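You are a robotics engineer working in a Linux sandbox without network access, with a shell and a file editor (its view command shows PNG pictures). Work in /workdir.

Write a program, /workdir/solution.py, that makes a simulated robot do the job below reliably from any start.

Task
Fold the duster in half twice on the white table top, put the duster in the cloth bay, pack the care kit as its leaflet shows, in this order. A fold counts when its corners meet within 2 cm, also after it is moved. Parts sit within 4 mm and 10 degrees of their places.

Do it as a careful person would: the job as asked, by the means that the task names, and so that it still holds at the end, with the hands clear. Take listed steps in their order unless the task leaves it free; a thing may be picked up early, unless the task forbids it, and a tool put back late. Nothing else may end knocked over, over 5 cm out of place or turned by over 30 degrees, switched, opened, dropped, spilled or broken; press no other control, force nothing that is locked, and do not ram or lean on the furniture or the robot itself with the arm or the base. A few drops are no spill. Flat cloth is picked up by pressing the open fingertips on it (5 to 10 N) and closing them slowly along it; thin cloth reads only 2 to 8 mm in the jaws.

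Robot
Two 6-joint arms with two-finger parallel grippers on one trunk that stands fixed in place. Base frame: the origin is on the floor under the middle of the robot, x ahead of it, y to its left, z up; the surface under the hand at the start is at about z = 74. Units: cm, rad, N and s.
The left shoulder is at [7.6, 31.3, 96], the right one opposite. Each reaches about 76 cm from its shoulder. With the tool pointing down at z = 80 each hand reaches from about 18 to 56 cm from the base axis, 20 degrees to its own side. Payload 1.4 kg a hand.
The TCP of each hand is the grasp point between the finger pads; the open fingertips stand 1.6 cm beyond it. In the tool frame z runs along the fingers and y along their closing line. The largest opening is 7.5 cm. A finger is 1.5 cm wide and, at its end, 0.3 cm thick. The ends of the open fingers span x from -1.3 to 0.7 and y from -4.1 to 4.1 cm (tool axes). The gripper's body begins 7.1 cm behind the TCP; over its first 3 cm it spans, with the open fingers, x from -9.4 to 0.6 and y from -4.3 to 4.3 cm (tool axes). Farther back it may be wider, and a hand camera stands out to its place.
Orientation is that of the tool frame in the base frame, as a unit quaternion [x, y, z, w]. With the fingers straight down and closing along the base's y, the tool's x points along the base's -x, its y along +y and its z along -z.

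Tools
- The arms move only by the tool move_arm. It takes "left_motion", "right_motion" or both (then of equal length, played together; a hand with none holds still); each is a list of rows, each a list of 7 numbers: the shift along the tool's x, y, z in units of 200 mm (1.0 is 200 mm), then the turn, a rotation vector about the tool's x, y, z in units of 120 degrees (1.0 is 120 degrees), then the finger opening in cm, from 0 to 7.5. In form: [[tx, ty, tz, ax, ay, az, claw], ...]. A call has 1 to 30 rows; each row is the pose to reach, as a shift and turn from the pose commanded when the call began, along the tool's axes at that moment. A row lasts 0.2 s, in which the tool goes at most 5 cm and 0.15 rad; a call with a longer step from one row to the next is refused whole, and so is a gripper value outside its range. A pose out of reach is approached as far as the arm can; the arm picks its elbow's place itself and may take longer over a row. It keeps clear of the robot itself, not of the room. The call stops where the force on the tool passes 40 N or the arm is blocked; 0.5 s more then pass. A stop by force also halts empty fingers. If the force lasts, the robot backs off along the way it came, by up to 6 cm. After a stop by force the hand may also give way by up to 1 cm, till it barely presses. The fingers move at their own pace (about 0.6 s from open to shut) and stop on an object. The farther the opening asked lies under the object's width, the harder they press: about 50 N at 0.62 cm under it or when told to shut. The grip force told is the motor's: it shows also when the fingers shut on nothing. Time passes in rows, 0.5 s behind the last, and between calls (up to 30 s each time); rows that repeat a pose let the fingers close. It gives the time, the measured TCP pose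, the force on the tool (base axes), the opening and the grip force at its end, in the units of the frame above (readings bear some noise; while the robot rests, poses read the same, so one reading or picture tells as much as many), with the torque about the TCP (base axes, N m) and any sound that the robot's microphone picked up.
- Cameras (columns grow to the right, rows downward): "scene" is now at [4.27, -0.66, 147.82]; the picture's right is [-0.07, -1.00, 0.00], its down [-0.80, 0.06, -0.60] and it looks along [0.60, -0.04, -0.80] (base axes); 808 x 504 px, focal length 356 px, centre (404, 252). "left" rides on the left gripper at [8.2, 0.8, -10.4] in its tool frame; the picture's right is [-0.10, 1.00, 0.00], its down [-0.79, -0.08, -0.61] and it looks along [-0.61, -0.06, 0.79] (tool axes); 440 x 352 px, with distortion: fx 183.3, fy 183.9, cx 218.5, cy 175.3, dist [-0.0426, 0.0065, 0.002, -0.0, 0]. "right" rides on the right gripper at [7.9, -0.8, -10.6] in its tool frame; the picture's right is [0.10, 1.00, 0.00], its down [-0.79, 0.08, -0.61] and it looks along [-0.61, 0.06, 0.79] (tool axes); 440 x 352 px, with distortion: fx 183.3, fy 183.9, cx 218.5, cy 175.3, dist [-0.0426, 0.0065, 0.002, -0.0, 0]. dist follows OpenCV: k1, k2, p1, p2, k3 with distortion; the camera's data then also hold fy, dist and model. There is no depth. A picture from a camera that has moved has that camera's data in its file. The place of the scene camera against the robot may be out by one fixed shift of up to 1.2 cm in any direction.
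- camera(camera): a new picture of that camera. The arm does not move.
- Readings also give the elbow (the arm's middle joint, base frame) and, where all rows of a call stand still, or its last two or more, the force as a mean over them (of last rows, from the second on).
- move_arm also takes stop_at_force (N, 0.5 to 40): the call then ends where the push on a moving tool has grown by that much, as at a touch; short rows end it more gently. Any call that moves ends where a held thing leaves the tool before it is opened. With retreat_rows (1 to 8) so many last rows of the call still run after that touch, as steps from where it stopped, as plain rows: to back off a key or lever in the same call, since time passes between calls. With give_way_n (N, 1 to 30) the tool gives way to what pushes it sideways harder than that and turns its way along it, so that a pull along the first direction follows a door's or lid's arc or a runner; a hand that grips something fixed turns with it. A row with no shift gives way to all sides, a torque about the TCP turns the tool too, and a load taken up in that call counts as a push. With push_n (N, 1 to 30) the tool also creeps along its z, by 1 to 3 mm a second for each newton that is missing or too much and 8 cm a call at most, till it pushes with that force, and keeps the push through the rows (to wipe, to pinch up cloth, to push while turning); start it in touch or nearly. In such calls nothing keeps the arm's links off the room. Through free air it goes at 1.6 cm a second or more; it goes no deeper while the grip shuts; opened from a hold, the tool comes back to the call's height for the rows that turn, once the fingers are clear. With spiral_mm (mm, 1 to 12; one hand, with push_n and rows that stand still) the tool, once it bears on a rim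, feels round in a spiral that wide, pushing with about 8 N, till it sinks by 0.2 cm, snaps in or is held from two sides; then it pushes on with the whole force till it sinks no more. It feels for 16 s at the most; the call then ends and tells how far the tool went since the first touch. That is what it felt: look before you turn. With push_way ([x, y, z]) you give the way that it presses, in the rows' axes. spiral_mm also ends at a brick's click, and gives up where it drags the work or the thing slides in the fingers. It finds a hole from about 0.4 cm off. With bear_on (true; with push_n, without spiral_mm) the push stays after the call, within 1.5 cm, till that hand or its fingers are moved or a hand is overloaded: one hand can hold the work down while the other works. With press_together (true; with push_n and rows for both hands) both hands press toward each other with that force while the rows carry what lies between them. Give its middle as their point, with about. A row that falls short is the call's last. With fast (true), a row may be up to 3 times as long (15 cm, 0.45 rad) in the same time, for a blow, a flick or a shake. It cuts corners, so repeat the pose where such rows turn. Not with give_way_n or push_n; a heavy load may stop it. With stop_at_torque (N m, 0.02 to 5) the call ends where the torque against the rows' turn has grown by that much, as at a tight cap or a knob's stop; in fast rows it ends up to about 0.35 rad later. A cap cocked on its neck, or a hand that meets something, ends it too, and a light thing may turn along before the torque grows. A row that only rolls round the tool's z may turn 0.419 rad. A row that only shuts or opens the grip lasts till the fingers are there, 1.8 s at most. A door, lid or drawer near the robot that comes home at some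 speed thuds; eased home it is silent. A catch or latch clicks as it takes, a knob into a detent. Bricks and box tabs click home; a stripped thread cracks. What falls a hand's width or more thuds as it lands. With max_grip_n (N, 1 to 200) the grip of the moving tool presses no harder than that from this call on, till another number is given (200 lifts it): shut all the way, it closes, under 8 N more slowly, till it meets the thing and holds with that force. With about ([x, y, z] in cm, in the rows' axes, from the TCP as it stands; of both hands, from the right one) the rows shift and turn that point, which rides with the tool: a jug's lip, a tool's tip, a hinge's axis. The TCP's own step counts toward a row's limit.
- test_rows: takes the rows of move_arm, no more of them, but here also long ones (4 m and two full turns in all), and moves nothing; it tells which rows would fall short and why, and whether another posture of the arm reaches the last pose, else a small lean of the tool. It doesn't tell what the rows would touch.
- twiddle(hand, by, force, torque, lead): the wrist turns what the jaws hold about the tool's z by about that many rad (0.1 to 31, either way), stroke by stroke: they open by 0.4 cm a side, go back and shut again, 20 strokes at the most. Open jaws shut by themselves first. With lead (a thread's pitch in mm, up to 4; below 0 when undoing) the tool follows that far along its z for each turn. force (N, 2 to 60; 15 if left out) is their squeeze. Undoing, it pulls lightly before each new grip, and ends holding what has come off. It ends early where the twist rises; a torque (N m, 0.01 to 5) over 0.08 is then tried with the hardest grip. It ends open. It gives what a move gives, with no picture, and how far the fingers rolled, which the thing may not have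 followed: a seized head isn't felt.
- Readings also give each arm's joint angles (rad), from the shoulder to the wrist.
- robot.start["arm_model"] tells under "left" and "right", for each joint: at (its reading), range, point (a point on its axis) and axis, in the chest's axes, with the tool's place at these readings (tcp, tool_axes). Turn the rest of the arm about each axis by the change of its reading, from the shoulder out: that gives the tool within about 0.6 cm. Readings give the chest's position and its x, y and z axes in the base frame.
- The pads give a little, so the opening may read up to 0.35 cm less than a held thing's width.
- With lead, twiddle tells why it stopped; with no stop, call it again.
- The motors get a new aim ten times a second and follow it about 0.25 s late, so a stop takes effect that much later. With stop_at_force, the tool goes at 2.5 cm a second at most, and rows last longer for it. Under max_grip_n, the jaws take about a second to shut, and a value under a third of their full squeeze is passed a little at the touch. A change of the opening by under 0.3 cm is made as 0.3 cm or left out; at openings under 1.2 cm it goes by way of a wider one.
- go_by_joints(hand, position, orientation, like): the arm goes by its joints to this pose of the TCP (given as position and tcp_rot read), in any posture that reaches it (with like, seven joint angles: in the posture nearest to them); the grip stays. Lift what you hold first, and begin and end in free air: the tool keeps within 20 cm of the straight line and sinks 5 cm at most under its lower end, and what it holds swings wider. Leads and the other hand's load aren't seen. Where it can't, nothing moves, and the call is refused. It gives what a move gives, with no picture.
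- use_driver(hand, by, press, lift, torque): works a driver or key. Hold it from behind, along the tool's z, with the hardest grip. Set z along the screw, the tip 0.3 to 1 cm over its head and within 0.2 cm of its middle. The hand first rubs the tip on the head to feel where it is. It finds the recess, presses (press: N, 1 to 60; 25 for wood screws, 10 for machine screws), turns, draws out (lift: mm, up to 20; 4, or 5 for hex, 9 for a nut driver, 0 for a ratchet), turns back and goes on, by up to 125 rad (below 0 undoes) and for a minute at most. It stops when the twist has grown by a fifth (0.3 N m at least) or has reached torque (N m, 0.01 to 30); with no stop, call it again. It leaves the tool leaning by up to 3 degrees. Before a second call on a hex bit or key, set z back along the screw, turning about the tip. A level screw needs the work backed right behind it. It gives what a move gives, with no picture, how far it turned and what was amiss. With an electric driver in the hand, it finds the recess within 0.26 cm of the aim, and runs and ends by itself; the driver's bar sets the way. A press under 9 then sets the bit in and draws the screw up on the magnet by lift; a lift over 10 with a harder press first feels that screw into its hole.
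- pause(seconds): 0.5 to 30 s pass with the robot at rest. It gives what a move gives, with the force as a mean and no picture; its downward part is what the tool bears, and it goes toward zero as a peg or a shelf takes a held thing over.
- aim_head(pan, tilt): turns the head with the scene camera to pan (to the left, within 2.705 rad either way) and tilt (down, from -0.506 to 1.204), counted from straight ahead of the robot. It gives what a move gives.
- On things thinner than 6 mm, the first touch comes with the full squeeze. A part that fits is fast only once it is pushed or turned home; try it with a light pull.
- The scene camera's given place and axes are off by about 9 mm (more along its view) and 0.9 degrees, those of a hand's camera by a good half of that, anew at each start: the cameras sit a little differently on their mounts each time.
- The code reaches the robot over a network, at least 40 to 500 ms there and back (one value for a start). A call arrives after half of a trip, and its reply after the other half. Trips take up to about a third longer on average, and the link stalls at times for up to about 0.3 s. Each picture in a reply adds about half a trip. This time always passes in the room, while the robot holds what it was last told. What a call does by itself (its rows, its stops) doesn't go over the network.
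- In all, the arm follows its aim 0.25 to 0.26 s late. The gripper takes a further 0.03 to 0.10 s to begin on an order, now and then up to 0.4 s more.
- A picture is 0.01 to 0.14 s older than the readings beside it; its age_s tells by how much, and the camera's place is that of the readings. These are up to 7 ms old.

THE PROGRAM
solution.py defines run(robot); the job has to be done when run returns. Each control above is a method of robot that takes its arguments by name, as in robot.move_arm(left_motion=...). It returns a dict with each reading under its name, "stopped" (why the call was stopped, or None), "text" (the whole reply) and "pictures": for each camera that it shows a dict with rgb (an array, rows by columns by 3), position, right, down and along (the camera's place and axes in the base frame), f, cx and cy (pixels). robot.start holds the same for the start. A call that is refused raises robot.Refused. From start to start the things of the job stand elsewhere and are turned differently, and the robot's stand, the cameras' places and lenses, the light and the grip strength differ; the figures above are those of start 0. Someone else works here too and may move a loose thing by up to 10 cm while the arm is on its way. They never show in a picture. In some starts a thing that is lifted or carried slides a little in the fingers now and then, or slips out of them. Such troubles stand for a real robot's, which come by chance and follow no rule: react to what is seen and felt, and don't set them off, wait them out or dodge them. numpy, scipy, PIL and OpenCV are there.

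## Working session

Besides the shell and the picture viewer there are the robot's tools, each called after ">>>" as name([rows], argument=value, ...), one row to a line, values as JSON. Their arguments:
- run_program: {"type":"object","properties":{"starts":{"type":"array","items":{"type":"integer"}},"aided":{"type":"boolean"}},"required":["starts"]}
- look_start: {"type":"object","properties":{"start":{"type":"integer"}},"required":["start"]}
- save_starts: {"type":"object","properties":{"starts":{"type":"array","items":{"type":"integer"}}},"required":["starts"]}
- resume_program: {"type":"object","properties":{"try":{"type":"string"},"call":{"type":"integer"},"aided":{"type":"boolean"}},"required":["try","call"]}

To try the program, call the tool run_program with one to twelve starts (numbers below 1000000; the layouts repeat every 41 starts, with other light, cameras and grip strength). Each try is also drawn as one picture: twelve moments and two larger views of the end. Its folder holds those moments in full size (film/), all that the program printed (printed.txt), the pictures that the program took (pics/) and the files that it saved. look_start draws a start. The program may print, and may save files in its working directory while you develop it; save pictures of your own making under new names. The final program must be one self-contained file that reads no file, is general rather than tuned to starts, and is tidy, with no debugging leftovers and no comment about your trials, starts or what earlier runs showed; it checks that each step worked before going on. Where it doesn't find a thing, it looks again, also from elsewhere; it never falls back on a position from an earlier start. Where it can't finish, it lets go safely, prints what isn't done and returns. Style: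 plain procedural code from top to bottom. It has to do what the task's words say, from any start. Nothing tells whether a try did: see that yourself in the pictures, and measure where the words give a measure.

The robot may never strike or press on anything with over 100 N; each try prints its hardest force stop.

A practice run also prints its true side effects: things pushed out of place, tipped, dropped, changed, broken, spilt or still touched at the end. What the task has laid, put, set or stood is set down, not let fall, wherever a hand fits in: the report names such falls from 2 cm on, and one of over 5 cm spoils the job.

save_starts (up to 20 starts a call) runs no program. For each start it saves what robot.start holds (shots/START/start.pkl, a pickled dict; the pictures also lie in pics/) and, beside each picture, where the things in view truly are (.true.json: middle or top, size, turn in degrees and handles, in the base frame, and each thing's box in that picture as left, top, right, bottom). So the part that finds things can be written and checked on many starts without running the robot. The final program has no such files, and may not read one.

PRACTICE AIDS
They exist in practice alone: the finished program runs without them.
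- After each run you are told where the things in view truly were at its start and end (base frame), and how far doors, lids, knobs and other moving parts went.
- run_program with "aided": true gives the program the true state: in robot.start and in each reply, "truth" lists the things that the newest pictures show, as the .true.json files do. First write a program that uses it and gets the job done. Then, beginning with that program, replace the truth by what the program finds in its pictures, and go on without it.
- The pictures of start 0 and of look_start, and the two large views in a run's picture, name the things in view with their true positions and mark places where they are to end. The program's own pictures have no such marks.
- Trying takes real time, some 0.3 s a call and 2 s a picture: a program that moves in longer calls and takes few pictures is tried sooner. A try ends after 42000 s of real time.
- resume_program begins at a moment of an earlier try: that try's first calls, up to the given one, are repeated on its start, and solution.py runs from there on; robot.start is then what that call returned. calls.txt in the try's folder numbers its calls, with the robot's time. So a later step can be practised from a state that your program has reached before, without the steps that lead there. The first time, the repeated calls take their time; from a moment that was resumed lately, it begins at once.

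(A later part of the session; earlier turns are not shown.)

```bash
cd /workdir/dev && sed -n 1,420p e_cloth.py
```

```text
# ---------------------------------------------------------------- seeing the duster

CLOTH = 28.8
CLOTH_Z = TABLE_Z + 0.15
SPACING = 0.25


def cloth_mask(view, pale=False):
    """Which pixels show the orange duster. Seen at a flat angle it is pale; against the caddy's card it must not be."""
    view = leaving_out(view, [placed(PARTS[name]["edges"][0], pose) for name, pose in S["parts"].items()])
    caddy = np.vstack([placed(CADDY["edges"][0] * [1, 1, up], S["caddy"]) for up in (0, 1)])
    off_caddy = leaving_out(view, [caddy])["free"] > 0
    red, yellow, _ = np.moveaxis(cv2.GaussianBlur(view["tones"], (0, 0), 0.6), -1, 0)
    core = (red > 0.26) & (red < 0.72) & (yellow > np.where(off_caddy, 0.3 if pale else 0.52, 0.6))
    core = cv2.dilate(cv2.morphologyEx(np.uint8(core), cv2.MORPH_OPEN, np.ones((2, 2))), np.ones((5, 5)))
    return core * (red + yellow > np.where(off_caddy, 0.45 if pale else 0.55, 0.9)) * view["free"]


def cloth_outline(view, middle, reach, z=CLOTH_Z):
    """The duster's outline on the level z within reach of middle, anticlockwise in even steps; or None."""
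    steps = np.arange(-reach, reach, 0.125)
    places = np.stack(np.broadcast_arrays(middle[0] + steps, middle[1] + steps[:, None], z), -1)
    on_table = (np.abs(places[..., :2] - S["table"]) < TABLE_HALF + 2).all(-1)
    covered = sample(np.float32(cloth_mask(view)), project(view, places), 0) * on_table
    contours = cv2.findContours(np.uint8(cv2.GaussianBlur(covered, (0, 0), 1.0) > 0.45), cv2.RETR_EXTERNAL,
                                cv2.CHAIN_APPROX_NONE)[0]
    largest = max(contours, key=cv2.contourArea, default=None)
    if largest is None or cv2.contourArea(largest) < 12 * 64:
        return None
    points = places[largest[:, 0, 1], largest[:, 0, 0], :2]
    points = points if cv2.contourArea(largest, oriented=True) > 0 else points[::-1]
    points = sum(np.roll(points, shift, 0) for shift in (-1, 0, 1)) / 3
    way = np.append(0, np.cumsum(np.linalg.norm(np.diff(points, axis=0), axis=1)))
    return np.stack([np.interp(np.arange(0, way[-1], SPACING), way, column) for column in points.T], 1)


def area_of(outline):
    return cv2.contourArea(np.float32(outline))


def see_cloth(tag=""):
    """The duster's outline from the head; if it does not show there, from the hands that are free."""
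    view = look("scene")
    outline = cloth_outline(view, S["zone"] + [14, 0], 45)
    top(tag, view, outline)  # DEV
    for hand in SIDE:
        if outline is None and not any(map(has_cloth, SIDE)):
            views = overviews(at(S["zone"] + [8, 20 * SIDE[hand]], TABLE_Z), hand)
            outlines = [cloth_outline(view, S["zone"] + [14, 0], 45) for view in views]
            outline = max((one for one in outlines if one is not None), key=area_of, default=None)
    if outline is None:
        raise Failed("the duster is not to be found")
    return outline


def line_of(points):
    """The line through these points: a point on it, its direction, and their mean distance from it."""
    _, sizes, axes = np.linalg.svd(points - points.mean(0), full_matrices=False)
    return points.mean(0), axes[0] * np.sign(axes[0] @ (points[-1] - points[0])), sizes[1] / math.sqrt(len(points))


def leg_of(outline, corner, way, first, last):
    """The outline between two distances from a corner, anticlockwise (way 1) or clockwise."""
    return outline[(corner["index"] + int(way) * np.arange(round(first / SPACING), round(last / SPACING))) % len(outline)]


def corner_at(outline, index, first, last):
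    """The corner at this point of the outline, judged by its legs between two distances from there: its tip, the way
    into the cloth, and a flaw below 1 if it is square. Legs that begin farther off pass over a dog-ear."""
    corner = {"index": index, "tip": outline[index], "legs": last}
    (a, along_a, rough_a), (b, along_b, rough_b) = (line_of(leg_of(outline, corner, way, first, last)) for way in (1, -1))
    angle = wrap(angle_of(along_b) - angle_of(along_a))
    corner["inward"] = heading(angle_of(along_a) + angle % (2 * math.pi) / 2)
    if not 0.6 < angle < 2.5:
        return dict(corner, flaw=9.0)
    crossing = a + along_a * np.linalg.solve(np.column_stack([along_a, -along_b]), b - a)[0]
    blunt = max(0.0, norm(crossing - corner["tip"]) - first + 0.55)
    flaw = norm([(angle - math.pi / 2) / 0.5, max(rough_a, rough_b) / 0.25, blunt / 0.9, 0.6 * (first > 1)])
    return dict(corner, tip=corner["tip"] + (crossing - corner["tip"]) * (flaw < 1) * (1.0 if first > 1 else 0.5), flaw=flaw)


def corners_of(outline):
    """The corners at all points where the outline sticks out."""
    ahead, behind = np.roll(outline, -8, 0) - outline, outline - np.roll(outline, 8, 0)
    bend = np.arctan2(behind[:, 0] * ahead[:, 1] - behind[:, 1] * ahead[:, 0], (ahead * behind).sum(1))
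    sharpest = np.max([np.roll(bend, shift) for shift in range(-7, 8)], 0)
    return [min(corner_at(outline, i, 0.75, 4.75), corner_at(outline, i, 2.75, 7.0), key=lambda corner: corner["flaw"])
            for i in np.nonzero((bend == sharpest) & (bend > 0.6))[0]]


def corner_in(view, corner, reach, z=CLOTH_Z):
    """Fits a right angle to the duster in a close picture, within reach of this corner. Gives it, or None."""
    legs = corner.get("legs", 4.75)
    steps = np.arange(-reach - legs - 1.5, reach + legs + 1.5, 0.1)
    pixels = project(view, np.stack(np.broadcast_arrays(corner["tip"][0] + steps, corner["tip"][1] + steps[:, None], z), -1))
    free = sample(view["free"], pixels, 0)
    inside = cv2.GaussianBlur((2 * sample(np.float32(cloth_mask(view, True)), pixels, 0) - 1) * free, (0, 0), 2.0)
    shifts, best = grid((-reach, -reach), (reach, reach), 0.1), (0.55, None)
    lengths, depths = np.repeat(np.linspace(0.18, 0.95, 13) * legs, 6), np.tile(np.linspace(-0.75, 0.75, 6), 13)
    for turn in np.linspace(-8, 8, 13) / legs ** 2:
        a, b = (heading(angle_of(corner["inward"]) + turn + side * math.pi / 4) for side in (1, -1))
        probes = np.vstack([np.outer(lengths, a) + np.outer(depths, b), np.outer(lengths, b) + np.outer(depths, a)])
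        scores = (sample(inside, (shifts[:, None] + probes - steps[0]) / 0.1) * np.tile(np.sign(depths), 2)).mean(1)
        scores -= 0.02 * np.linalg.norm(shifts, axis=1) + 0.05 * abs(turn)
        if scores.max() > best[0]:
            shift = shifts[scores.argmax()]
            blunt = sample(inside, (shift + np.array([[0.45, 0.45], [0.8, 0.4], [0.4, 0.8]]) @ [a, b] - steps[0]) / 0.1).mean() < 0
            best = (scores.max(), dict(corner, tip=corner["tip"] + shift, inward=unit(a + b), blunt=blunt, fit=scores.max()))
    found = best[1] or corner  # DEV
    keep(view, view["name"] + "_corner", [at(found["tip"] + 3 * k * heading(angle_of(found["inward"]) + s * math.pi / 4), z) for k in (0, 1) for s in (1, -1)])  # DEV
    print("corner", view["name"], "%.2f" % best[0], corner["tip"], found["tip"] - corner["tip"], "%.2f" % wrap(angle_of(found["inward"]) - angle_of(corner["inward"])), near_corner(found["tip"]), "BLUNT" * int(found.get("blunt", 0)))  # DEV
    return best[1]


def rectangle_of(outline):
    """The rectangle round an outline: its middle, its long side's heading (ahead or to the right), length and width."""
    middle, sizes, angle = cv2.minAreaRect(np.float32(outline))
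    angle = wrap(math.radians(angle + 90 * (sizes[1] > sizes[0])) + math.pi / 4, math.pi) - math.pi / 4
    return np.array(middle), angle, max(sizes), min(sizes)


def openness(outline):
    return area_of(outline) / CLOTH ** 2


# ---------------------------------------------------------------- holding the duster

# A scoop has one fingertip on the table this far outside an edge, and the other on the cloth this far inside it.
OUTSIDE, DEEP = 1.2, 4.0
# The hands scoop an edge this far in from its corners, and pinch a corner this far from its tip.
INSET, OFF_TIP = 1.5, 2.7
# Held by a hem, the duster hangs this long. One layer reads less than TWO_LAYERS between the fingers.
HANGS, TWO_LAYERS = 25.8, 0.26
# Laying an end down, the fingers trail by this angle and stop this far short of its place.
TRAIL, HELD = 0.65, 2.3
# The hands keep an edge taut by drawing this much apart.
TAUT = 0.6


class LostHold(Exception):
    """The duster is not in the fingers as it should be."""


def has_cloth(hand):
    return S["grip"][hand] < 0.5 and gap(hand) > max(0.07, S["grip"][hand] + 0.03)


def tip_of(hand):
    return placed(TIP, S["pose"][hand])


def between_hands():
    return (tip_of("left") - tip_of("right"))[:2]


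def holding(hand, spot, height, R, towards=None):
    """The pose with the fingertips at this height over spot, leaning outwards as far as the reach needs."""
    tip = at(spot, S["felt table"][hand] + height)
    axis = at(left_of(heading(bearing(hand, spot)) if towards is None else towards), 0)
    for lean in np.arange(0, 1.2, 0.025):
        leant = rot(-lean * axis) @ R
        if margin(hand, tip - leant @ TIP, leant, slice(1, 4)) > 0.1:
            break
    return tip - leant @ TIP, leant


def pitch_for(span):
    """How far two hands that face each other lean apart, with their fingertips this far from each other."""
    return max(0.22, 1.12 - 0.045 * span)


def facing(end, ahead, span, stations):
    """The ways of both hands, facing each other across a line that runs ahead to end, through stations: how far
    short of that end, how high, and how much the fingers trail."""
    along = left_of(ahead)
    return {hand: [holding(hand, end + side * span / 2 * along - short * ahead, height,
                           rot(at(along * sum(trail), 0)) @ tool(angle_of(-side * along), pitch_for(span)), ahead)
                   for short, height, *trail in stations] for hand, side in SIDE.items()}


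def abreast(stations, span):
    """The same over the zone, through stations (how far from its near end, how high)."""
    return facing(S["zone"], heading(0), span, [(-x, height) for x, height in stations])


def in_caddy_frame(spots):
    return (spots - S["caddy"][0][:2]) @ S["caddy"][1][:2, :2]


def level_at(spot):
    """How high over the table the duster rests at this spot."""
    x, y = in_caddy_frame(spot)
    if abs(x) > CADDY_HALF[0] or abs(y) > CADDY_HALF[1]:
        return 0.0
    return FLOOR_Z if x > BAY_X - BAY_HALF else FOAM_Z


def cloth_obstacles():
    """What a hand has to keep off when it reaches for the duster, which may lie on the caddy or in its bay."""
    things = obstacles(("duster", "caddy", "bay"))
    pieces = [(-11, 0, 6.35, 11, FOAM_Z - 0.6)] + [(BAY_X + 10.8 * x, 10.8 * y, 0.5 + 10.5 * abs(y), 0.5 + 10.5 * abs(x), RIM_Z)
                                                   for x, y in ((1, 0), (-1, 0), (0, 1), (0, -1))]
    for k, (x, y, half_x, half_y, height) in enumerate(pieces):
        things[k] = (chain(S["caddy"], (np.array([x, y, 0]), np.eye(3))), np.array([half_x, half_y, height]), False)
    return things


def pinching(hand, spot, yaws, pitch):
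    """The first pose with both fingertips on spot, closing across one of yaws and clear of everything; or None."""
    things = cloth_obstacles()
    for yaw in yaws:
        for lean in sorted(pitch + np.arange(-0.7, 0.6, 0.1), key=lambda lean: abs(lean - pitch - 0.01)):
            R = tool(yaw, lean)
            pose = (at(spot, TABLE_Z + level_at(spot) + 0.7 * abs(math.sin(lean))) - R @ TIP, R)
            if -0.55 < lean < 0.75 and min(margin(hand, *raised(pose, up)) for up in (0, 5)) > 0.08 and \
                    clearance(placed(hand_points(5.5), raised(pose, 0.3)), things) > 0.6 and has_room(hand, pose):
                return pose
    return None


def hold_at(hand, spot, yaws, pitch, opening=DEEP + OUTSIDE, corner=None, still=(0, 0)):
    """A plan for a pinch, or None if the hand cannot get there. The hand's camera will aim it by the corner. The
    finger on the side that still points to keeps its place while they close."""
    pose = pinching(hand, spot, yaws, pitch)
    return pose and {"pose": pose, "spot": spot, "yaws": np.array(yaws), "pitch": pitch, "opening": opening,
                     "corner": corner, "still": np.array(still)}


def corner_hold(hand, corner, way, pitch, inset, depth, outside=OUTSIDE):
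    """The plan for pinching the edge that leaves a corner anticlockwise (way 1) or clockwise: inset along that edge,
    with one fingertip at this depth inside it and the other one outside."""
    along, inward = (heading(angle_of(corner["inward"]) + side * way * math.pi / 4) for side in (-1, 1))
    return hold_at(hand, corner["tip"] + along * inset + inward * (depth - outside) / 2,
                   angle_of(along) + np.array([0, 0.25, -0.25]), pitch, depth + outside, corner, inward * (outside > 0))


def fit_together(holds):
    """Whether both hands can take their holds, and the poses a little higher, without meeting each other."""
    if not all(holds.values()):
        return False
    poses = {hand: holds[hand]["pose"] for hand in SIDE}
    clouds = [placed(hand_points(5.5), pose) for pose in poses.values()]
    nearer = 0.5 * unit(poses["right"][0] - poses["left"][0]) - [0, 1.2, 0]
    places = {hand: [poses[hand][0] + nearer * side * inward + UP * up
                     for inward, up in ((-6, 14), (1, 14), (1, 9), (1, 5), (1, 0.5))] for hand, side in SIDE.items()}
    ways = {hand: [(p, reachable_pose(hand, p, wrist_angles(hand, *poses[hand]))) for p in places[hand]] for hand in SIDE}
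    return cKDTree(clouds[0]).query(clouds[1])[0].min() > 2.5 and accepted(ways)


def approach(goals):
    """Takes the empty hands over everything to these poses; one after the other if they meet on the way."""
    ways = {hand: way_over(hand, goal) for hand, goal in goals.items()}
    if not travel({hand: way[:1] * (max(map(len, ways.values())) - len(way)) + way for hand, way in ways.items()}):
        withdraw([hand for hand in SIDE if not has_cloth(hand)])
        if not all(go_over(hand, goal) for hand, goal in sorted(goals.items(), key=lambda pair: -pair[1][0][0])):
            raise LostHold


def press(frames, force, **options):
    """Runs the rows with the fingertips pressed on what lies under them."""
    down = np.mean([R.T @ -UP for _, R, _ in frames[0].values()], 0)
    return play(frames, push_n=force, push_way=[float(v) for v in unit(down)], **options)


def give_of(hand, pose):
    """How far a pressed arm gives: outwards, and along its fingers."""
    return 0.018 * (pose[0] - BASE[hand])[:2] + 1.3 * pose[1][:2, 2]


def bear_evenly(poses, force):
    """Presses the open fingertips down at these poses and rolls the hands till both tips bear alike."""
    shifts = {hand: -give_of(hand, pose) for hand, pose in poses.items()}
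    turns = {hand: at(0.025 * left_of(heading(bearing(hand, p))), 0) for hand, (p, R) in poses.items()}
    gains, levers = {hand: 0.02 for hand in poses}, {hand: 0.0 for hand in poses}
    for rows in (7, 3, 3, 3, 3, 3):
        press([{hand: (S["aim"][hand][0] + at(shifts[hand] * share, -0.04 * (k + 1)),
                       rot(turns[hand] * share) @ S["aim"][hand][1], S["grip"][hand]) for hand in poses}
               for k, share in enumerate(np.linspace(0, 1, rows) if rows > 3 else np.ones(rows))], force)
        bearing_well = []
        for hand, pose in poses.items():
            axis = unit(np.cross(pose[1][:, 1], UP))
            twist, load = axis @ S["last"][hand + "_wrist_torque"], S["last"][hand + "_ft_force"][2]
            lever = np.clip(100 * twist / max(load, 3.0) / (S["grip"][hand] / 2), -1, 1)
            gains[hand] *= 0.55 if lever * levers[hand] < -0.1 else 1.0
            shifts[hand], turns[hand] = 0.5 * (placed(TIP, pose) - tip_of(hand))[:2], gains[hand] * lever * axis
            levers[hand] = lever
            bearing_well.append(abs(lever) < 0.45 and load > 0.7 * force)
            print("   bear", hand, "%.2f" % lever, load, -2 * shifts[hand])  # DEV
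        if all(bearing_well):
            break
    for hand, pose in poses.items():
        S["felt table"][hand] = TABLE_Z + np.clip((tip_of(hand) - placed(TIP, pose))[2] - 0.1, -0.7, 0.7)


def pinch(holds, force):
    """Pinches up the cloth as planned and lifts it a little."""
    poses, openings = ({hand: hold[key] for hand, hold in holds.items()} for key in ("pose", "opening"))
    if not play(rows_through([{hand: (*raised(pose, up), openings[hand]) for hand, pose in poses.items()}
                              for up in (3.0, 1.2, 0.8)], 3.0)):
        raise LostHold
    behind = {hand: np.clip(S["aim"][hand][0] - S["pose"][hand][0], -0.8, 0.8) for hand in poses}
    play([{hand: (p + behind[hand] * [1, 1, 0.5] + UP * 0.5, R, openings[hand]) for hand, (p, R) in poses.items()}] * 2)
    bear_evenly(poses, force)
    down = {hand: tip_of(hand) - placed(TIP, pose) for hand, pose in poses.items()}  # DEV
    for _ in range(3):
        openings = {hand: min(openings[hand], gap(hand)) * (gap(hand) > 0.5) for hand in poses}
        shares = [*np.linspace(0, 1, round(max(openings.values()) / 0.4) + 1), 1]
        if press([{hand: (S["aim"][hand][0] + at(holds[hand]["still"] * 0.5 * share * opening, -0.04 * (k + 1)),
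                          S["aim"][hand][1], float(opening * (1 - share))) for hand, opening in openings.items()}
                  for k, share in enumerate(shares)], force):
            break
    S["grip"].update({hand: 0.0 for hand in poses})
    got = {hand: tip_of(hand) - placed(TIP, pose) for hand, pose in poses.items()}  # DEV
    play(rows_through([{hand: (*raised(S["aim"][hand], 4.0), 0.0) for hand in poses}] * 2, 2.0))
    resync(*poses)
    if max(map(gap, poses)) > 0.5:
        set_grip(poses, [0.0] * 4)
    picture(list(poses)[0])  # DEV
    for hand in poses: print("   pinch", hand, placed(TIP, poses[hand])[:2], "open %.1f" % holds[hand]["opening"], "down", down[hand], "got", got[hand], "gap", gap(hand), near_corner3(tip_of(hand)))  # DEV


def aimed(hand, hold, layers, reach=2.5):
    """The same plan after a look with the hand's camera; None if the duster is no longer there, or its corner is
    not found where several layers are to be taken."""
    view, corner, spot = look(hand), hold["corner"], hold["spot"]
    z = CLOTH_Z + 0.1 * (layers - 1) + level_at(spot)
    seen = corner and corner_in(view, corner, reach, z)
    if seen is None:
        pixels = project(view, np.column_stack([grid(spot - 3.5, spot + 3.5, 0.5), np.full(225, z)]))
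        covered = sample(np.float32(cloth_mask(view, True)), pixels, 0).sum()
        return hold if covered >= 0.15 * sample(view["free"], pixels, 0).sum() and layers == 1 else None
    turn = wrap(angle_of(seen["inward"]) - angle_of(corner["inward"]))
    R = rot([0, 0, turn])[:2, :2]
    return hold_at(hand, seen["tip"] + R @ (spot - corner["tip"]), hold["yaws"] + turn, hold["pitch"], hold["opening"],
                   seen, R @ hold["still"])


def hovering(hold):
    """The pose over a hold from which the hand's camera also sees its corner."""
    p, R = hold["pose"]
    to_corner = hold["corner"]["tip"] - hold["spot"] if hold["corner"] else np.zeros(2)
    return p + at(unit(to_corner) * max(0.3 * norm(to_corner), norm(to_corner) - 2.5), 5.0), R


def take_up(holds, force=6, layers=1):
    """The hands go to their holds and pinch up the duster; one that gets nothing tries again, reaching farther in.
    Gives the holds taken."""
    S["grip"].update({hand: hold["opening"] for hand, hold in holds.items()})
    approach({hand: hovering(hold) for hand, hold in holds.items()})
    hands = list(holds)
    for _ in range(3):
        holds = dict(holds, **{hand: aimed(hand, holds[hand], layers) for hand in hands})
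        if not all(holds.values()):
            break
        pinch({hand: holds[hand] for hand in hands}, force)
        hands = [hand for hand in holds if not has_cloth(hand)]
        if not hands:
            return holds
        for hand in hands:
            hold, (more, steady) = holds[hand], (0.8, 0.5) if layers == 1 else (0.5, 1.0)
            holds[hand] = dict(hold, opening=min(OPEN, hold["opening"] + more), spot=hold["spot"] + more / 2 * hold["still"],
                               still=steady * hold["still"])
        play([{hand: (*hovering(holds[hand]), holds[hand]["opening"]) for hand in hands}] * 3)
    raise LostHold


def carry_cloth(ways, step=3.0):
    """Takes the hands that hold the duster along their ways. After a stop they go on if they still hold it."""
    frames = rows_through(frames_along(ways, step))
    for _ in range(4):
        if play(frames) or not all(map(has_cloth, ways)):
            break
        nearest = np.argmin([sum(norm(frame[hand][0] - S["pose"][hand][0]) for hand in ways) for frame in frames])
        frames = frames[min(nearest + 2, len(frames) - 1):]
    if not all(has_cloth(hand) and norm(way[-1][0] - S["pose"][hand][0]) < 8 for hand, way in ways.items()):
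        raise LostHold


def let_go(*hands, wide=3.0):
    """Opens the fingers close over the table and lifts them off the cloth."""
    play([{hand: (*raised(S["aim"][hand], 0.05 * k), wide * min(k, 5) / 5) for hand in hands} for k in range(1, 7)])
    travel({hand: [raised(S["aim"][hand], 7.0)] for hand in hands}, step=2.5)


def withdraw(hands=tuple(SIDE)):
    """Takes the hands up and apart, then out of the head's view."""
    ways = {}
    for hand in hands:
        p, R = S["aim"][hand]
        if abs(p[1]) < 40:
            away = p + [max(0.0, 28 - p[0]), 8 * SIDE[hand], 7 * (p[2] < 92)]
            ways[hand] = [(away, wrist_pose(hand, away, wrist_angles(hand, p, R)))]
    if ways:
        travel(ways)
    park(*hands)


def trailing_way(hand):
    """A way that lifts the duster off the table and draws it across the zone, so that its farthest corner trails."""
    side, here = SIDE[hand], tip_of(hand)[:2]
    first, last = S["zone"] + [7, -16 * side], S["zone"] + [12, 18 * side]
    way = [(here, 8 + 2 * level_at(here)), (0.6 * here + 0.4 * (S["zone"] + [12, 0]), 28), (first + [2, 6 * side], 39), (first, 39),
           (0.9 * first + 0.1 * last, 34), (0.1 * first + 0.9 * last, 4), (last, 2)]
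    return [holding(hand, spot, height, tool(-0.7 * side, 0.3)) for spot, height in way]


def lay_aside():
    """After a mishap: lays down in the zone what a hand still holds, and takes the hands away."""
    resync(*SIDE)
    holders = [hand for hand in SIDE if has_cloth(hand)]
    high = any(tip_of(hand)[2] > TABLE_Z + 8 for hand in holders)
    if len(holders) == 2 and high:
        travel(abreast([(2, 20), (20, 2)], max(11.0, norm(between_hands()) - 1)))
    empty = [hand for hand in SIDE if hand not in holders]
    S["grip"].update({hand: 3.0 for hand in empty})
    withdraw(empty)
    if len(holders) == 1 and high:
        travel({holders[0]: trailing_way(holders[0])})
```

```bash
cd /workdir/dev && sed -n 420,700p e_cloth.py
```

```text
        travel({holders[0]: trailing_way(holders[0])})
    if holders:
        travel({hand: [raised(S["aim"][hand], min(0.0, TABLE_Z + level_at(tip_of(hand)[:2]) + 2 - tip_of(hand)[2]))]
                for hand in holders})
        let_go(*holders)
    withdraw()


# ---------------------------------------------------------------- spreading the duster

def hanging_stations(x):
    """Stations that lift the duster from where the hands hold it till it hangs free at x."""
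    here = (tip_of("left") + tip_of("right"))[0] / 2 - S["zone"][0]
    return [(0.85 * here + 0.15 * x, 13), (0.4 * here + 0.6 * x, 25), (x, HANGS + 4)]


def lay_out(span, length=None):
    """Lifts the duster by both hands and lays it down going away from the robot, so that its lower end trails.
    If it is not known how long it hangs, the hands first draw it taut."""
    first, last = (max(21.0 - S["zone"][0], -7), (1.5, 1.6)) if length else (-4.0, (3, 2.2))
    carry_cloth(abreast(hanging_stations(first), span))
    while span - norm(between_hands()) < 1.2 and span < 40 and not length:
        span += 2.5
        carry_cloth(abreast([(first, HANGS + 4)], span))
    if not length:
        span = norm(between_hands())
        length = HANGS - 6 * (span > 31)
    print("taut at", round(norm(between_hands()), 1), gap("left"), gap("right"))  # DEV
    # The lower end first only grazes the table, so that it trails and does not tuck under.
    graze = [(first, length + 0.8)] * 4 + [(5, length - 0.9), (9, length - 3)]
    carry_cloth(abreast(graze + [(length + last[0], last[1])], span), 2.0)
    S["trailing"] = S["zone"]


def edge_hold(hand, corner, way, pitch, top_only):
    """The plan for taking an edge at its corner. With both fingertips on the cloth it takes only the top layer."""
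    return corner_hold(hand, corner, way, pitch, *((INSET + 0.6, 5.7, -0.5) if top_only else (INSET, DEEP)))


def by_edge(outline, corners):
    """Hangs the duster by the corners of an edge that faces the robot. If it lay open, it is then folded in half;
    else it is laid out again."""
    top_only, pitch = openness(outline) < 0.6, pitch_for(norm(corners["left"]["tip"] - corners["right"]["tip"]) - 2 * INSET)
    holds = {hand: edge_hold(hand, corner, SIDE[hand], pitch, top_only) for hand, corner in corners.items()}
    if not fit_together(holds):
        return False
    top("edge", pts=[hold["spot"] for hold in holds.values()], outline=outline); print("EDGE", top_only)  # DEV
    if openness(outline) > 0.84: mark("edge%d" % _N[0])  # DEV
    seen = [hold["corner"] for hold in take_up(holds).values()]
    length, span = norm(seen[0]["tip"] - seen[1]["tip"]), norm(between_hands())
    whole = openness(outline) > 0.84 and length > CLOTH - 0.6 and not any(corner.get("blunt", True) for corner in seen)
    print("   edge %.2f span %.2f" % (length, span), whole, gap("left"), gap("right"))  # DEV
    if not (whole and max(map(gap, SIDE)) < TWO_LAYERS and first_fold(span + TAUT)):
        lay_out(span, HANGS - top_only)
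        smooth_far_hem()
    return True


def smooth_far_hem():
    """Lets go of the hem by which the duster was laid out, and pats its corners flat."""
    held = (tip_of("left") + tip_of("right"))[:2] / 2
    slip_off(heading(0), min(5.0, S["table"][0] + 9 - held[0]))
    far = {hand: corner_in(look(hand), corner, 2.0) for hand, corner in end_corners(held + [HELD, 0], heading(0), CLOTH).items()}
    print("SMOOTH", tr())  # DEV
    if any(far.values()):
        pat({hand: corner for hand, corner in far.items() if corner})


def turn_out(near, far, holds, mirrored):
    """The near hand takes a corner, the other one the edge beside it. They hang the duster and lay it out sideways,
    so that the corner's other edge comes to face the robot."""
    take_up(holds)
    side, span = SIDE[near], np.clip(norm(between_hands()), 17.0, 19.5)
    across, out = heading(-0.44 * side), heading(1.13 * side)
    inner = np.array([max(32.5, S["zone"][0] + 3), max(-10.0, S["table"][1] - 7) if near == "left" else 10.0])
    start, way = (inner - out * 2, out) if mirrored else (inner + out * (HANGS + 3), -out)

    def ways(stations):
        return {near: [holding(near, spot, height, tool(angle_of(across), 0.3)) for spot, height in stations],
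                far: [holding(far, spot + span * across, max(height, 3.5), tool(bearing(far, spot + span * across)))
                      for spot, height in stations]}

    carry_cloth({hand: [raised(S["aim"][hand], 8.0)] for hand in SIDE})
    carry_cloth(ways([(start + 8 * way + [2, 0], HANGS + 6), (start, HANGS + 6)]))
    stations = ((0, HANGS + 1.5), (2, HANGS - 1), (HANGS + 1, 3.5), (HANGS + 4, 0.8))
    carry_cloth(ways([(start + way * gone, height) for gone, height in stations]))
    let_go(*SIDE, wide=5.0)
    S["trailing"] = start


def by_corner(outline, corner, way):
    """Takes a square corner and the straight edge that leaves it this way round."""
    leg = leg_of(outline, corner, way, 0, 26)
    near, far = sorted(SIDE, key=lambda hand: SIDE[hand] * (leg[81] - corner["tip"])[1])
    at_corner = edge_hold(near, corner, way, 0.3, openness(outline) < 0.6)
    for k in (81, 89, 73, 95) if at_corner else ():
        spot = leg[k] + 3.0 * way * left_of(unit(leg[k + 8] - leg[k - 8]))
        holds = {near: at_corner, far: hold_at(far, spot, bearing(far, spot) + np.array([0, 0.5, -0.5, 1, -1]), 0.0)}
        if fit_together(holds):
            top("turn", pts=[hold["spot"] for hold in holds.values()], outline=outline); print("TURN", near, way)  # DEV
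            turn_out(near, far, holds, way != SIDE[near])
            return True
    return False


def end_hold(hand, end, other):
    """The plan for pinching a point that sticks out, facing the other hand's point."""
    along = other - end["tip"]
    inward = unit(end["inward"] + 0.3 * unit(along))
    return hold_at(hand, end["tip"] + OFF_TIP * inward, [angle_of(inward + weight * unit(along)) for weight in (0.5, 2, 9)],
                   pitch_for(norm(along) - 4))


def by_ends(outline, left, right):
    """Takes two points that stick out and lays the duster out between them."""
    holds = {"left": end_hold("left", left, right["tip"]), "right": end_hold("right", right, left["tip"])}
    if not fit_together(holds):
        return False
    top("ends", pts=[hold["spot"] for hold in holds.values()], outline=outline); print("ENDS")  # DEV
    take_up(holds)
    lay_out(max(norm(between_hands()) - 1, 15.0))
    let_go(*SIDE)
    return True


def by_point(outline, edge, inward):
    """One hand takes the top layer near the border and draws the duster across the zone. The other one takes the
    corner that trails, and both lay it out."""
    for hand in sorted(SIDE, key=lambda hand: norm(edge - BASE[hand][:2]) + 15 * SIDE[hand] * inward[1]):
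        hold = hold_at(hand, edge + 4.2 * inward, angle_of(inward) + np.array([0, 0.5, -0.5, math.pi, 1, -1]), 0.1, 4.6)
        if hold:
            break
    else:
        return False
    top("trail", pts=[hold["spot"]], outline=outline); print("TRAIL")  # DEV
    take_up({hand: hold})
    carry_cloth({hand: trailing_way(hand)}, 3.5)
    other, held = other_hand(hand), tip_of(hand)[:2]
    tail = max(corners_of(see_cloth("tail")), key=lambda end: norm(end["tip"] - held), default=None)
    hold = tail and norm(tail["tip"] - held) > 18 and end_hold(other, tail, held)
    if hold and gap(hand) < 0.45:
        take_up({other: hold})
        lay_out(max(norm(between_hands()) - 1, 15.0))
        let_go(*SIDE)
    else:
        let_go(hand)
        S["trailing"] = tail["tip"] if tail else S["zone"]
    return True


def ways_to_spread(outline):
    """What the duster might be taken by: (merit, the step, its arguments)."""
    corners, middle, is_open, found = corners_of(outline), outline.mean(0), openness(outline) > 0.33, []
    for first in corners:
        from_tail, flaw = norm(first["tip"] - S["trailing"]), min(first["flaw"], 1.5)
        found.append((8 + 25 * (not is_open) + 0.5 * norm(first["tip"] - middle) - 0.2 * from_tail - 2 * flaw, by_point,
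                      (first["tip"], unit(first["inward"] + unit(middle - first["tip"])))))
        for way in (1, -1):
            rough = line_of(leg_of(outline, first, way, 1, 21))[2]
            if flaw < 1 and rough < 0.55 and is_open:
                found.append((39 - 8 * flaw - 0.3 * from_tail - 10 * rough, by_corner, (first, way)))
        for second in corners:
            between, along = first["tip"] - second["tip"], (second["index"] - first["index"]) % len(outline) * SPACING
            length, flaws = norm(between), (flaw, min(second["flaw"], 1.5))
            if unit(between)[1] > 0.5 and length > 17:
                merit = min(length, 28) - 4 * sum(flaws) - 0.3 * (first["tip"] + second["tip"] - 2 * middle)[0]
                found.append((merit - 10 * (along > length + 8 and openness(outline) > 0.6), by_ends, (first, second)))
                if max(flaws) < 1.1 and 24.5 < length < CLOTH + 1.4 and 21 < along < length + 1.5 and openness(outline) > 0.45:
                    merit = 65 if length > CLOTH - 1.2 else 40
                    found.append((merit - sum(flaws), by_edge, ({"left": first, "right": second},)))
    for k in range(0, len(outline), 16):
        found.append((0.0, by_point, (outline[k - 4], left_of(unit(outline[k] - outline[k - 8])))))
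    return found


def spread_more(outline, chance):
    """Makes the most promising step towards a duster that hangs by one hem; chance varies the choice."""
    def rank(way):
        return chance * S["dice"].normal() - way[0] + 15 * (way[1] is not by_corner and way[1].__name__ == S["last step"])

    for _, step, arguments in sorted(ways_to_spread(outline), key=rank):
        if step(outline, *arguments):
            S["last step"] = step.__name__
            return
    raise Failed("the duster lies out of reach")


# ---------------------------------------------------------------- folding

# How far short of the far end, and how high, the hands pass as they lay half of the duster down and turn back over it.
FOLDING = [(1, HANGS - 0.9), (5, 23), (10.5, 20), (15, 17.3), (18.3, 14.5), (16, 11), (13, 9.2), (9.5, 6.3, 0.3 * TRAIL)]


def end_corners(end, outward, width):
    """By hand, the corners of an end of this width as they should be."""
    along = left_of(outward) * np.sign(outward[0])
    return {hand: {"tip": end + side * width / 2 * along, "inward": unit(-outward - side * along), "legs": 7.0}
            for hand, side in SIDE.items()}


def open_along(way, steps, hands=tuple(SIDE)):
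    """Lets go of what was laid down going this way. The fingers on that side keep their place while the others open;
    each step gives the opening, and how far the hands have gone on and up."""
    start, frames = {hand: S["aim"][hand] for hand in hands}, []
    for opening, ahead, up in steps:
        frames.append({})
        for hand, (p, R) in start.items():
            tip = placed(TIP, (p, R)) + R[:, 1] * np.sign(R[:2, 1] @ -way) * opening / 2 + at(way * ahead, up)
            frames[-1][hand] = (*holding(hand, tip[:2], tip[2] - S["felt table"][hand], R), opening)
    play(frames)


def slip_off(way, reach=5.0):
    """The upper fingers open, then the lower ones slide out from under the hem."""
    steps = [(opening, 0, 0) for opening in (0.7, 1.4, 2.0, 2.0)] + [(2.0, ahead, 0) for ahead in np.arange(0.7, reach, 0.7)]
    open_along(way, steps + [(2.0, reach + 0.3, 1.0), (2.0, reach + 0.3, 3.5)])


def lay_on(far, span):
    """Lays the hem that the hands hold on the far corners. Gives these as last seen."""
    ahead = -left_of(unit(far["left"]["tip"] - far["right"]["tip"]))
    for stations in ([(HELD + 3.0, 3.1, TRAIL)] * 2, [(HELD + 0.8, 1.6, TRAIL)] + [(HELD, 1.1, TRAIL)] * 2):
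        ends = {hand: corner["tip"] + (S["aim"][hand][0] - S["pose"][hand][0])[:2] * [0, 1] for hand, corner in far.items()}
        carry_cloth(facing((ends["left"] + ends["right"]) / 2, ahead, span, stations), 1.2)
        if len(stations) == 2:
            far = {hand: corner_in(look(hand), dict(corner, legs=4.75), 1.5, CLOTH_Z + 0.2) or corner for hand, corner in far.items()}
    for hand in SIDE: keep(look(hand), "down"); print("DOWN", hand, "tip-far", (tip_of(hand)[:2] - far[hand]["tip"]) @ np.array([ahead, left_of(ahead)]).T, tr() and [(np.array(c) + at(gauge(), 0) - tip_of(hand)).round(1).tolist() for c in tr()[0] if norm(c - tip_of(hand)) < 7])  # DEV
    slip_off(ahead)
    return far, ahead


def pat(corners):
    """A pinch leaves a corner curled. The shut fingertips brush these corners outwards and hold them flat."""
    def poses(inside, height):
        return {hand: holding(hand, corner["tip"] + inside * corner["inward"], levels[hand] + height, tool(-0.5 * SIDE[hand]))
                for hand, corner in corners.items()}

    def run_through(stations, step):
        play(rows_through([{hand: (*pose, 0.0) for hand, pose in poses(*station).items()} for station in stations], step))

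    levels = {hand: level_at(corner["tip"]) for hand, corner in corners.items()}
    S["grip"].update({hand: 0.0 for hand in corners})
    travel({hand: [pose] for hand, pose in poses(5.5, 4.0).items()})
    run_through([(5.5, 1.2)] + [(5.5, -0.4)] * 3, 1.0)
    levels = {hand: tip_of(hand)[2] - S["felt table"][hand] for hand in corners}
    print("   pat levels", levels, [S["last"][hand + "_ft_force"] for hand in corners])  # DEV
    run_through([(5.5, 0.9), (5.5, 0.7), (0.8, 0.6)], 0.7)
    patted("swept", corners)  # DEV
    run_through([(0.8, 1.5), (2.5, 4.0)], 1.5)
    corners = {hand: corner_in(look(hand), corner, 3.0, CLOTH_Z + level_at(corner["tip"])) or corner for hand, corner in corners.items()}
    run_through([(1.3, 2.5)] + [(0.8, -0.6)] * 15, 1.0)
    patted("held", corners)  # DEV
    run_through([(0.8, 1.0), (1.5, 4.0)], 1.5)
    patted("free", corners)  # DEV


def first_fold(span):
    """With a hem in the hands: hangs the duster, lays its lower half down towards the robot and the hem on its far
    end. Tells whether that end came to lie flat; if not, the hands still hold the duster."""
    end = np.array([max(43.0, S["zone"][0] + 14.5), max(0.5, S["zone"][1])])
    carry_cloth(abreast(hanging_stations(end[0] + 8 - S["zone"][0]), span))
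    carry_cloth(facing(end, heading(0), span, [(-8, HANGS + 2)] + [(-8, HANGS + 0.8)] * 4 + FOLDING), 1.5)
    far = {hand: corner_in(look(hand), corner, 4.0) for hand, corner in end_corners(end, heading(0), CLOTH).items()}
    between = all(far.values()) and far["left"]["tip"] - far["right"]["tip"]
    print("FAR", between, norm(between), tr())  # DEV
    if abs(norm(between) - CLOTH - 0.3) > 1.3 or min(corner["fit"] for corner in far.values()) < 0.72:
        return False
    far, ahead = lay_on(far, span)
    S["folds"] = 1
    for hand in SIDE: keep(look(hand), "laid" + hand)  # DEV
    print("LAID", strip_err(ahead))  # DEV
    pat(far)
    S["askew"] = not layers_meet(far, 1.8, 1.9)
    return True


def unfold(outline):
    """Takes the top layer of a first fold that has gone wrong and lays the duster out again."""
    middle, angle, length, width = rectangle_of(outline)
    ahead = heading(angle + math.pi / 2)
    holds = {hand: corner_hold(hand, corner, -SIDE[hand], pitch_for(length - 5), 2.5, 6.6, -2.0)
```

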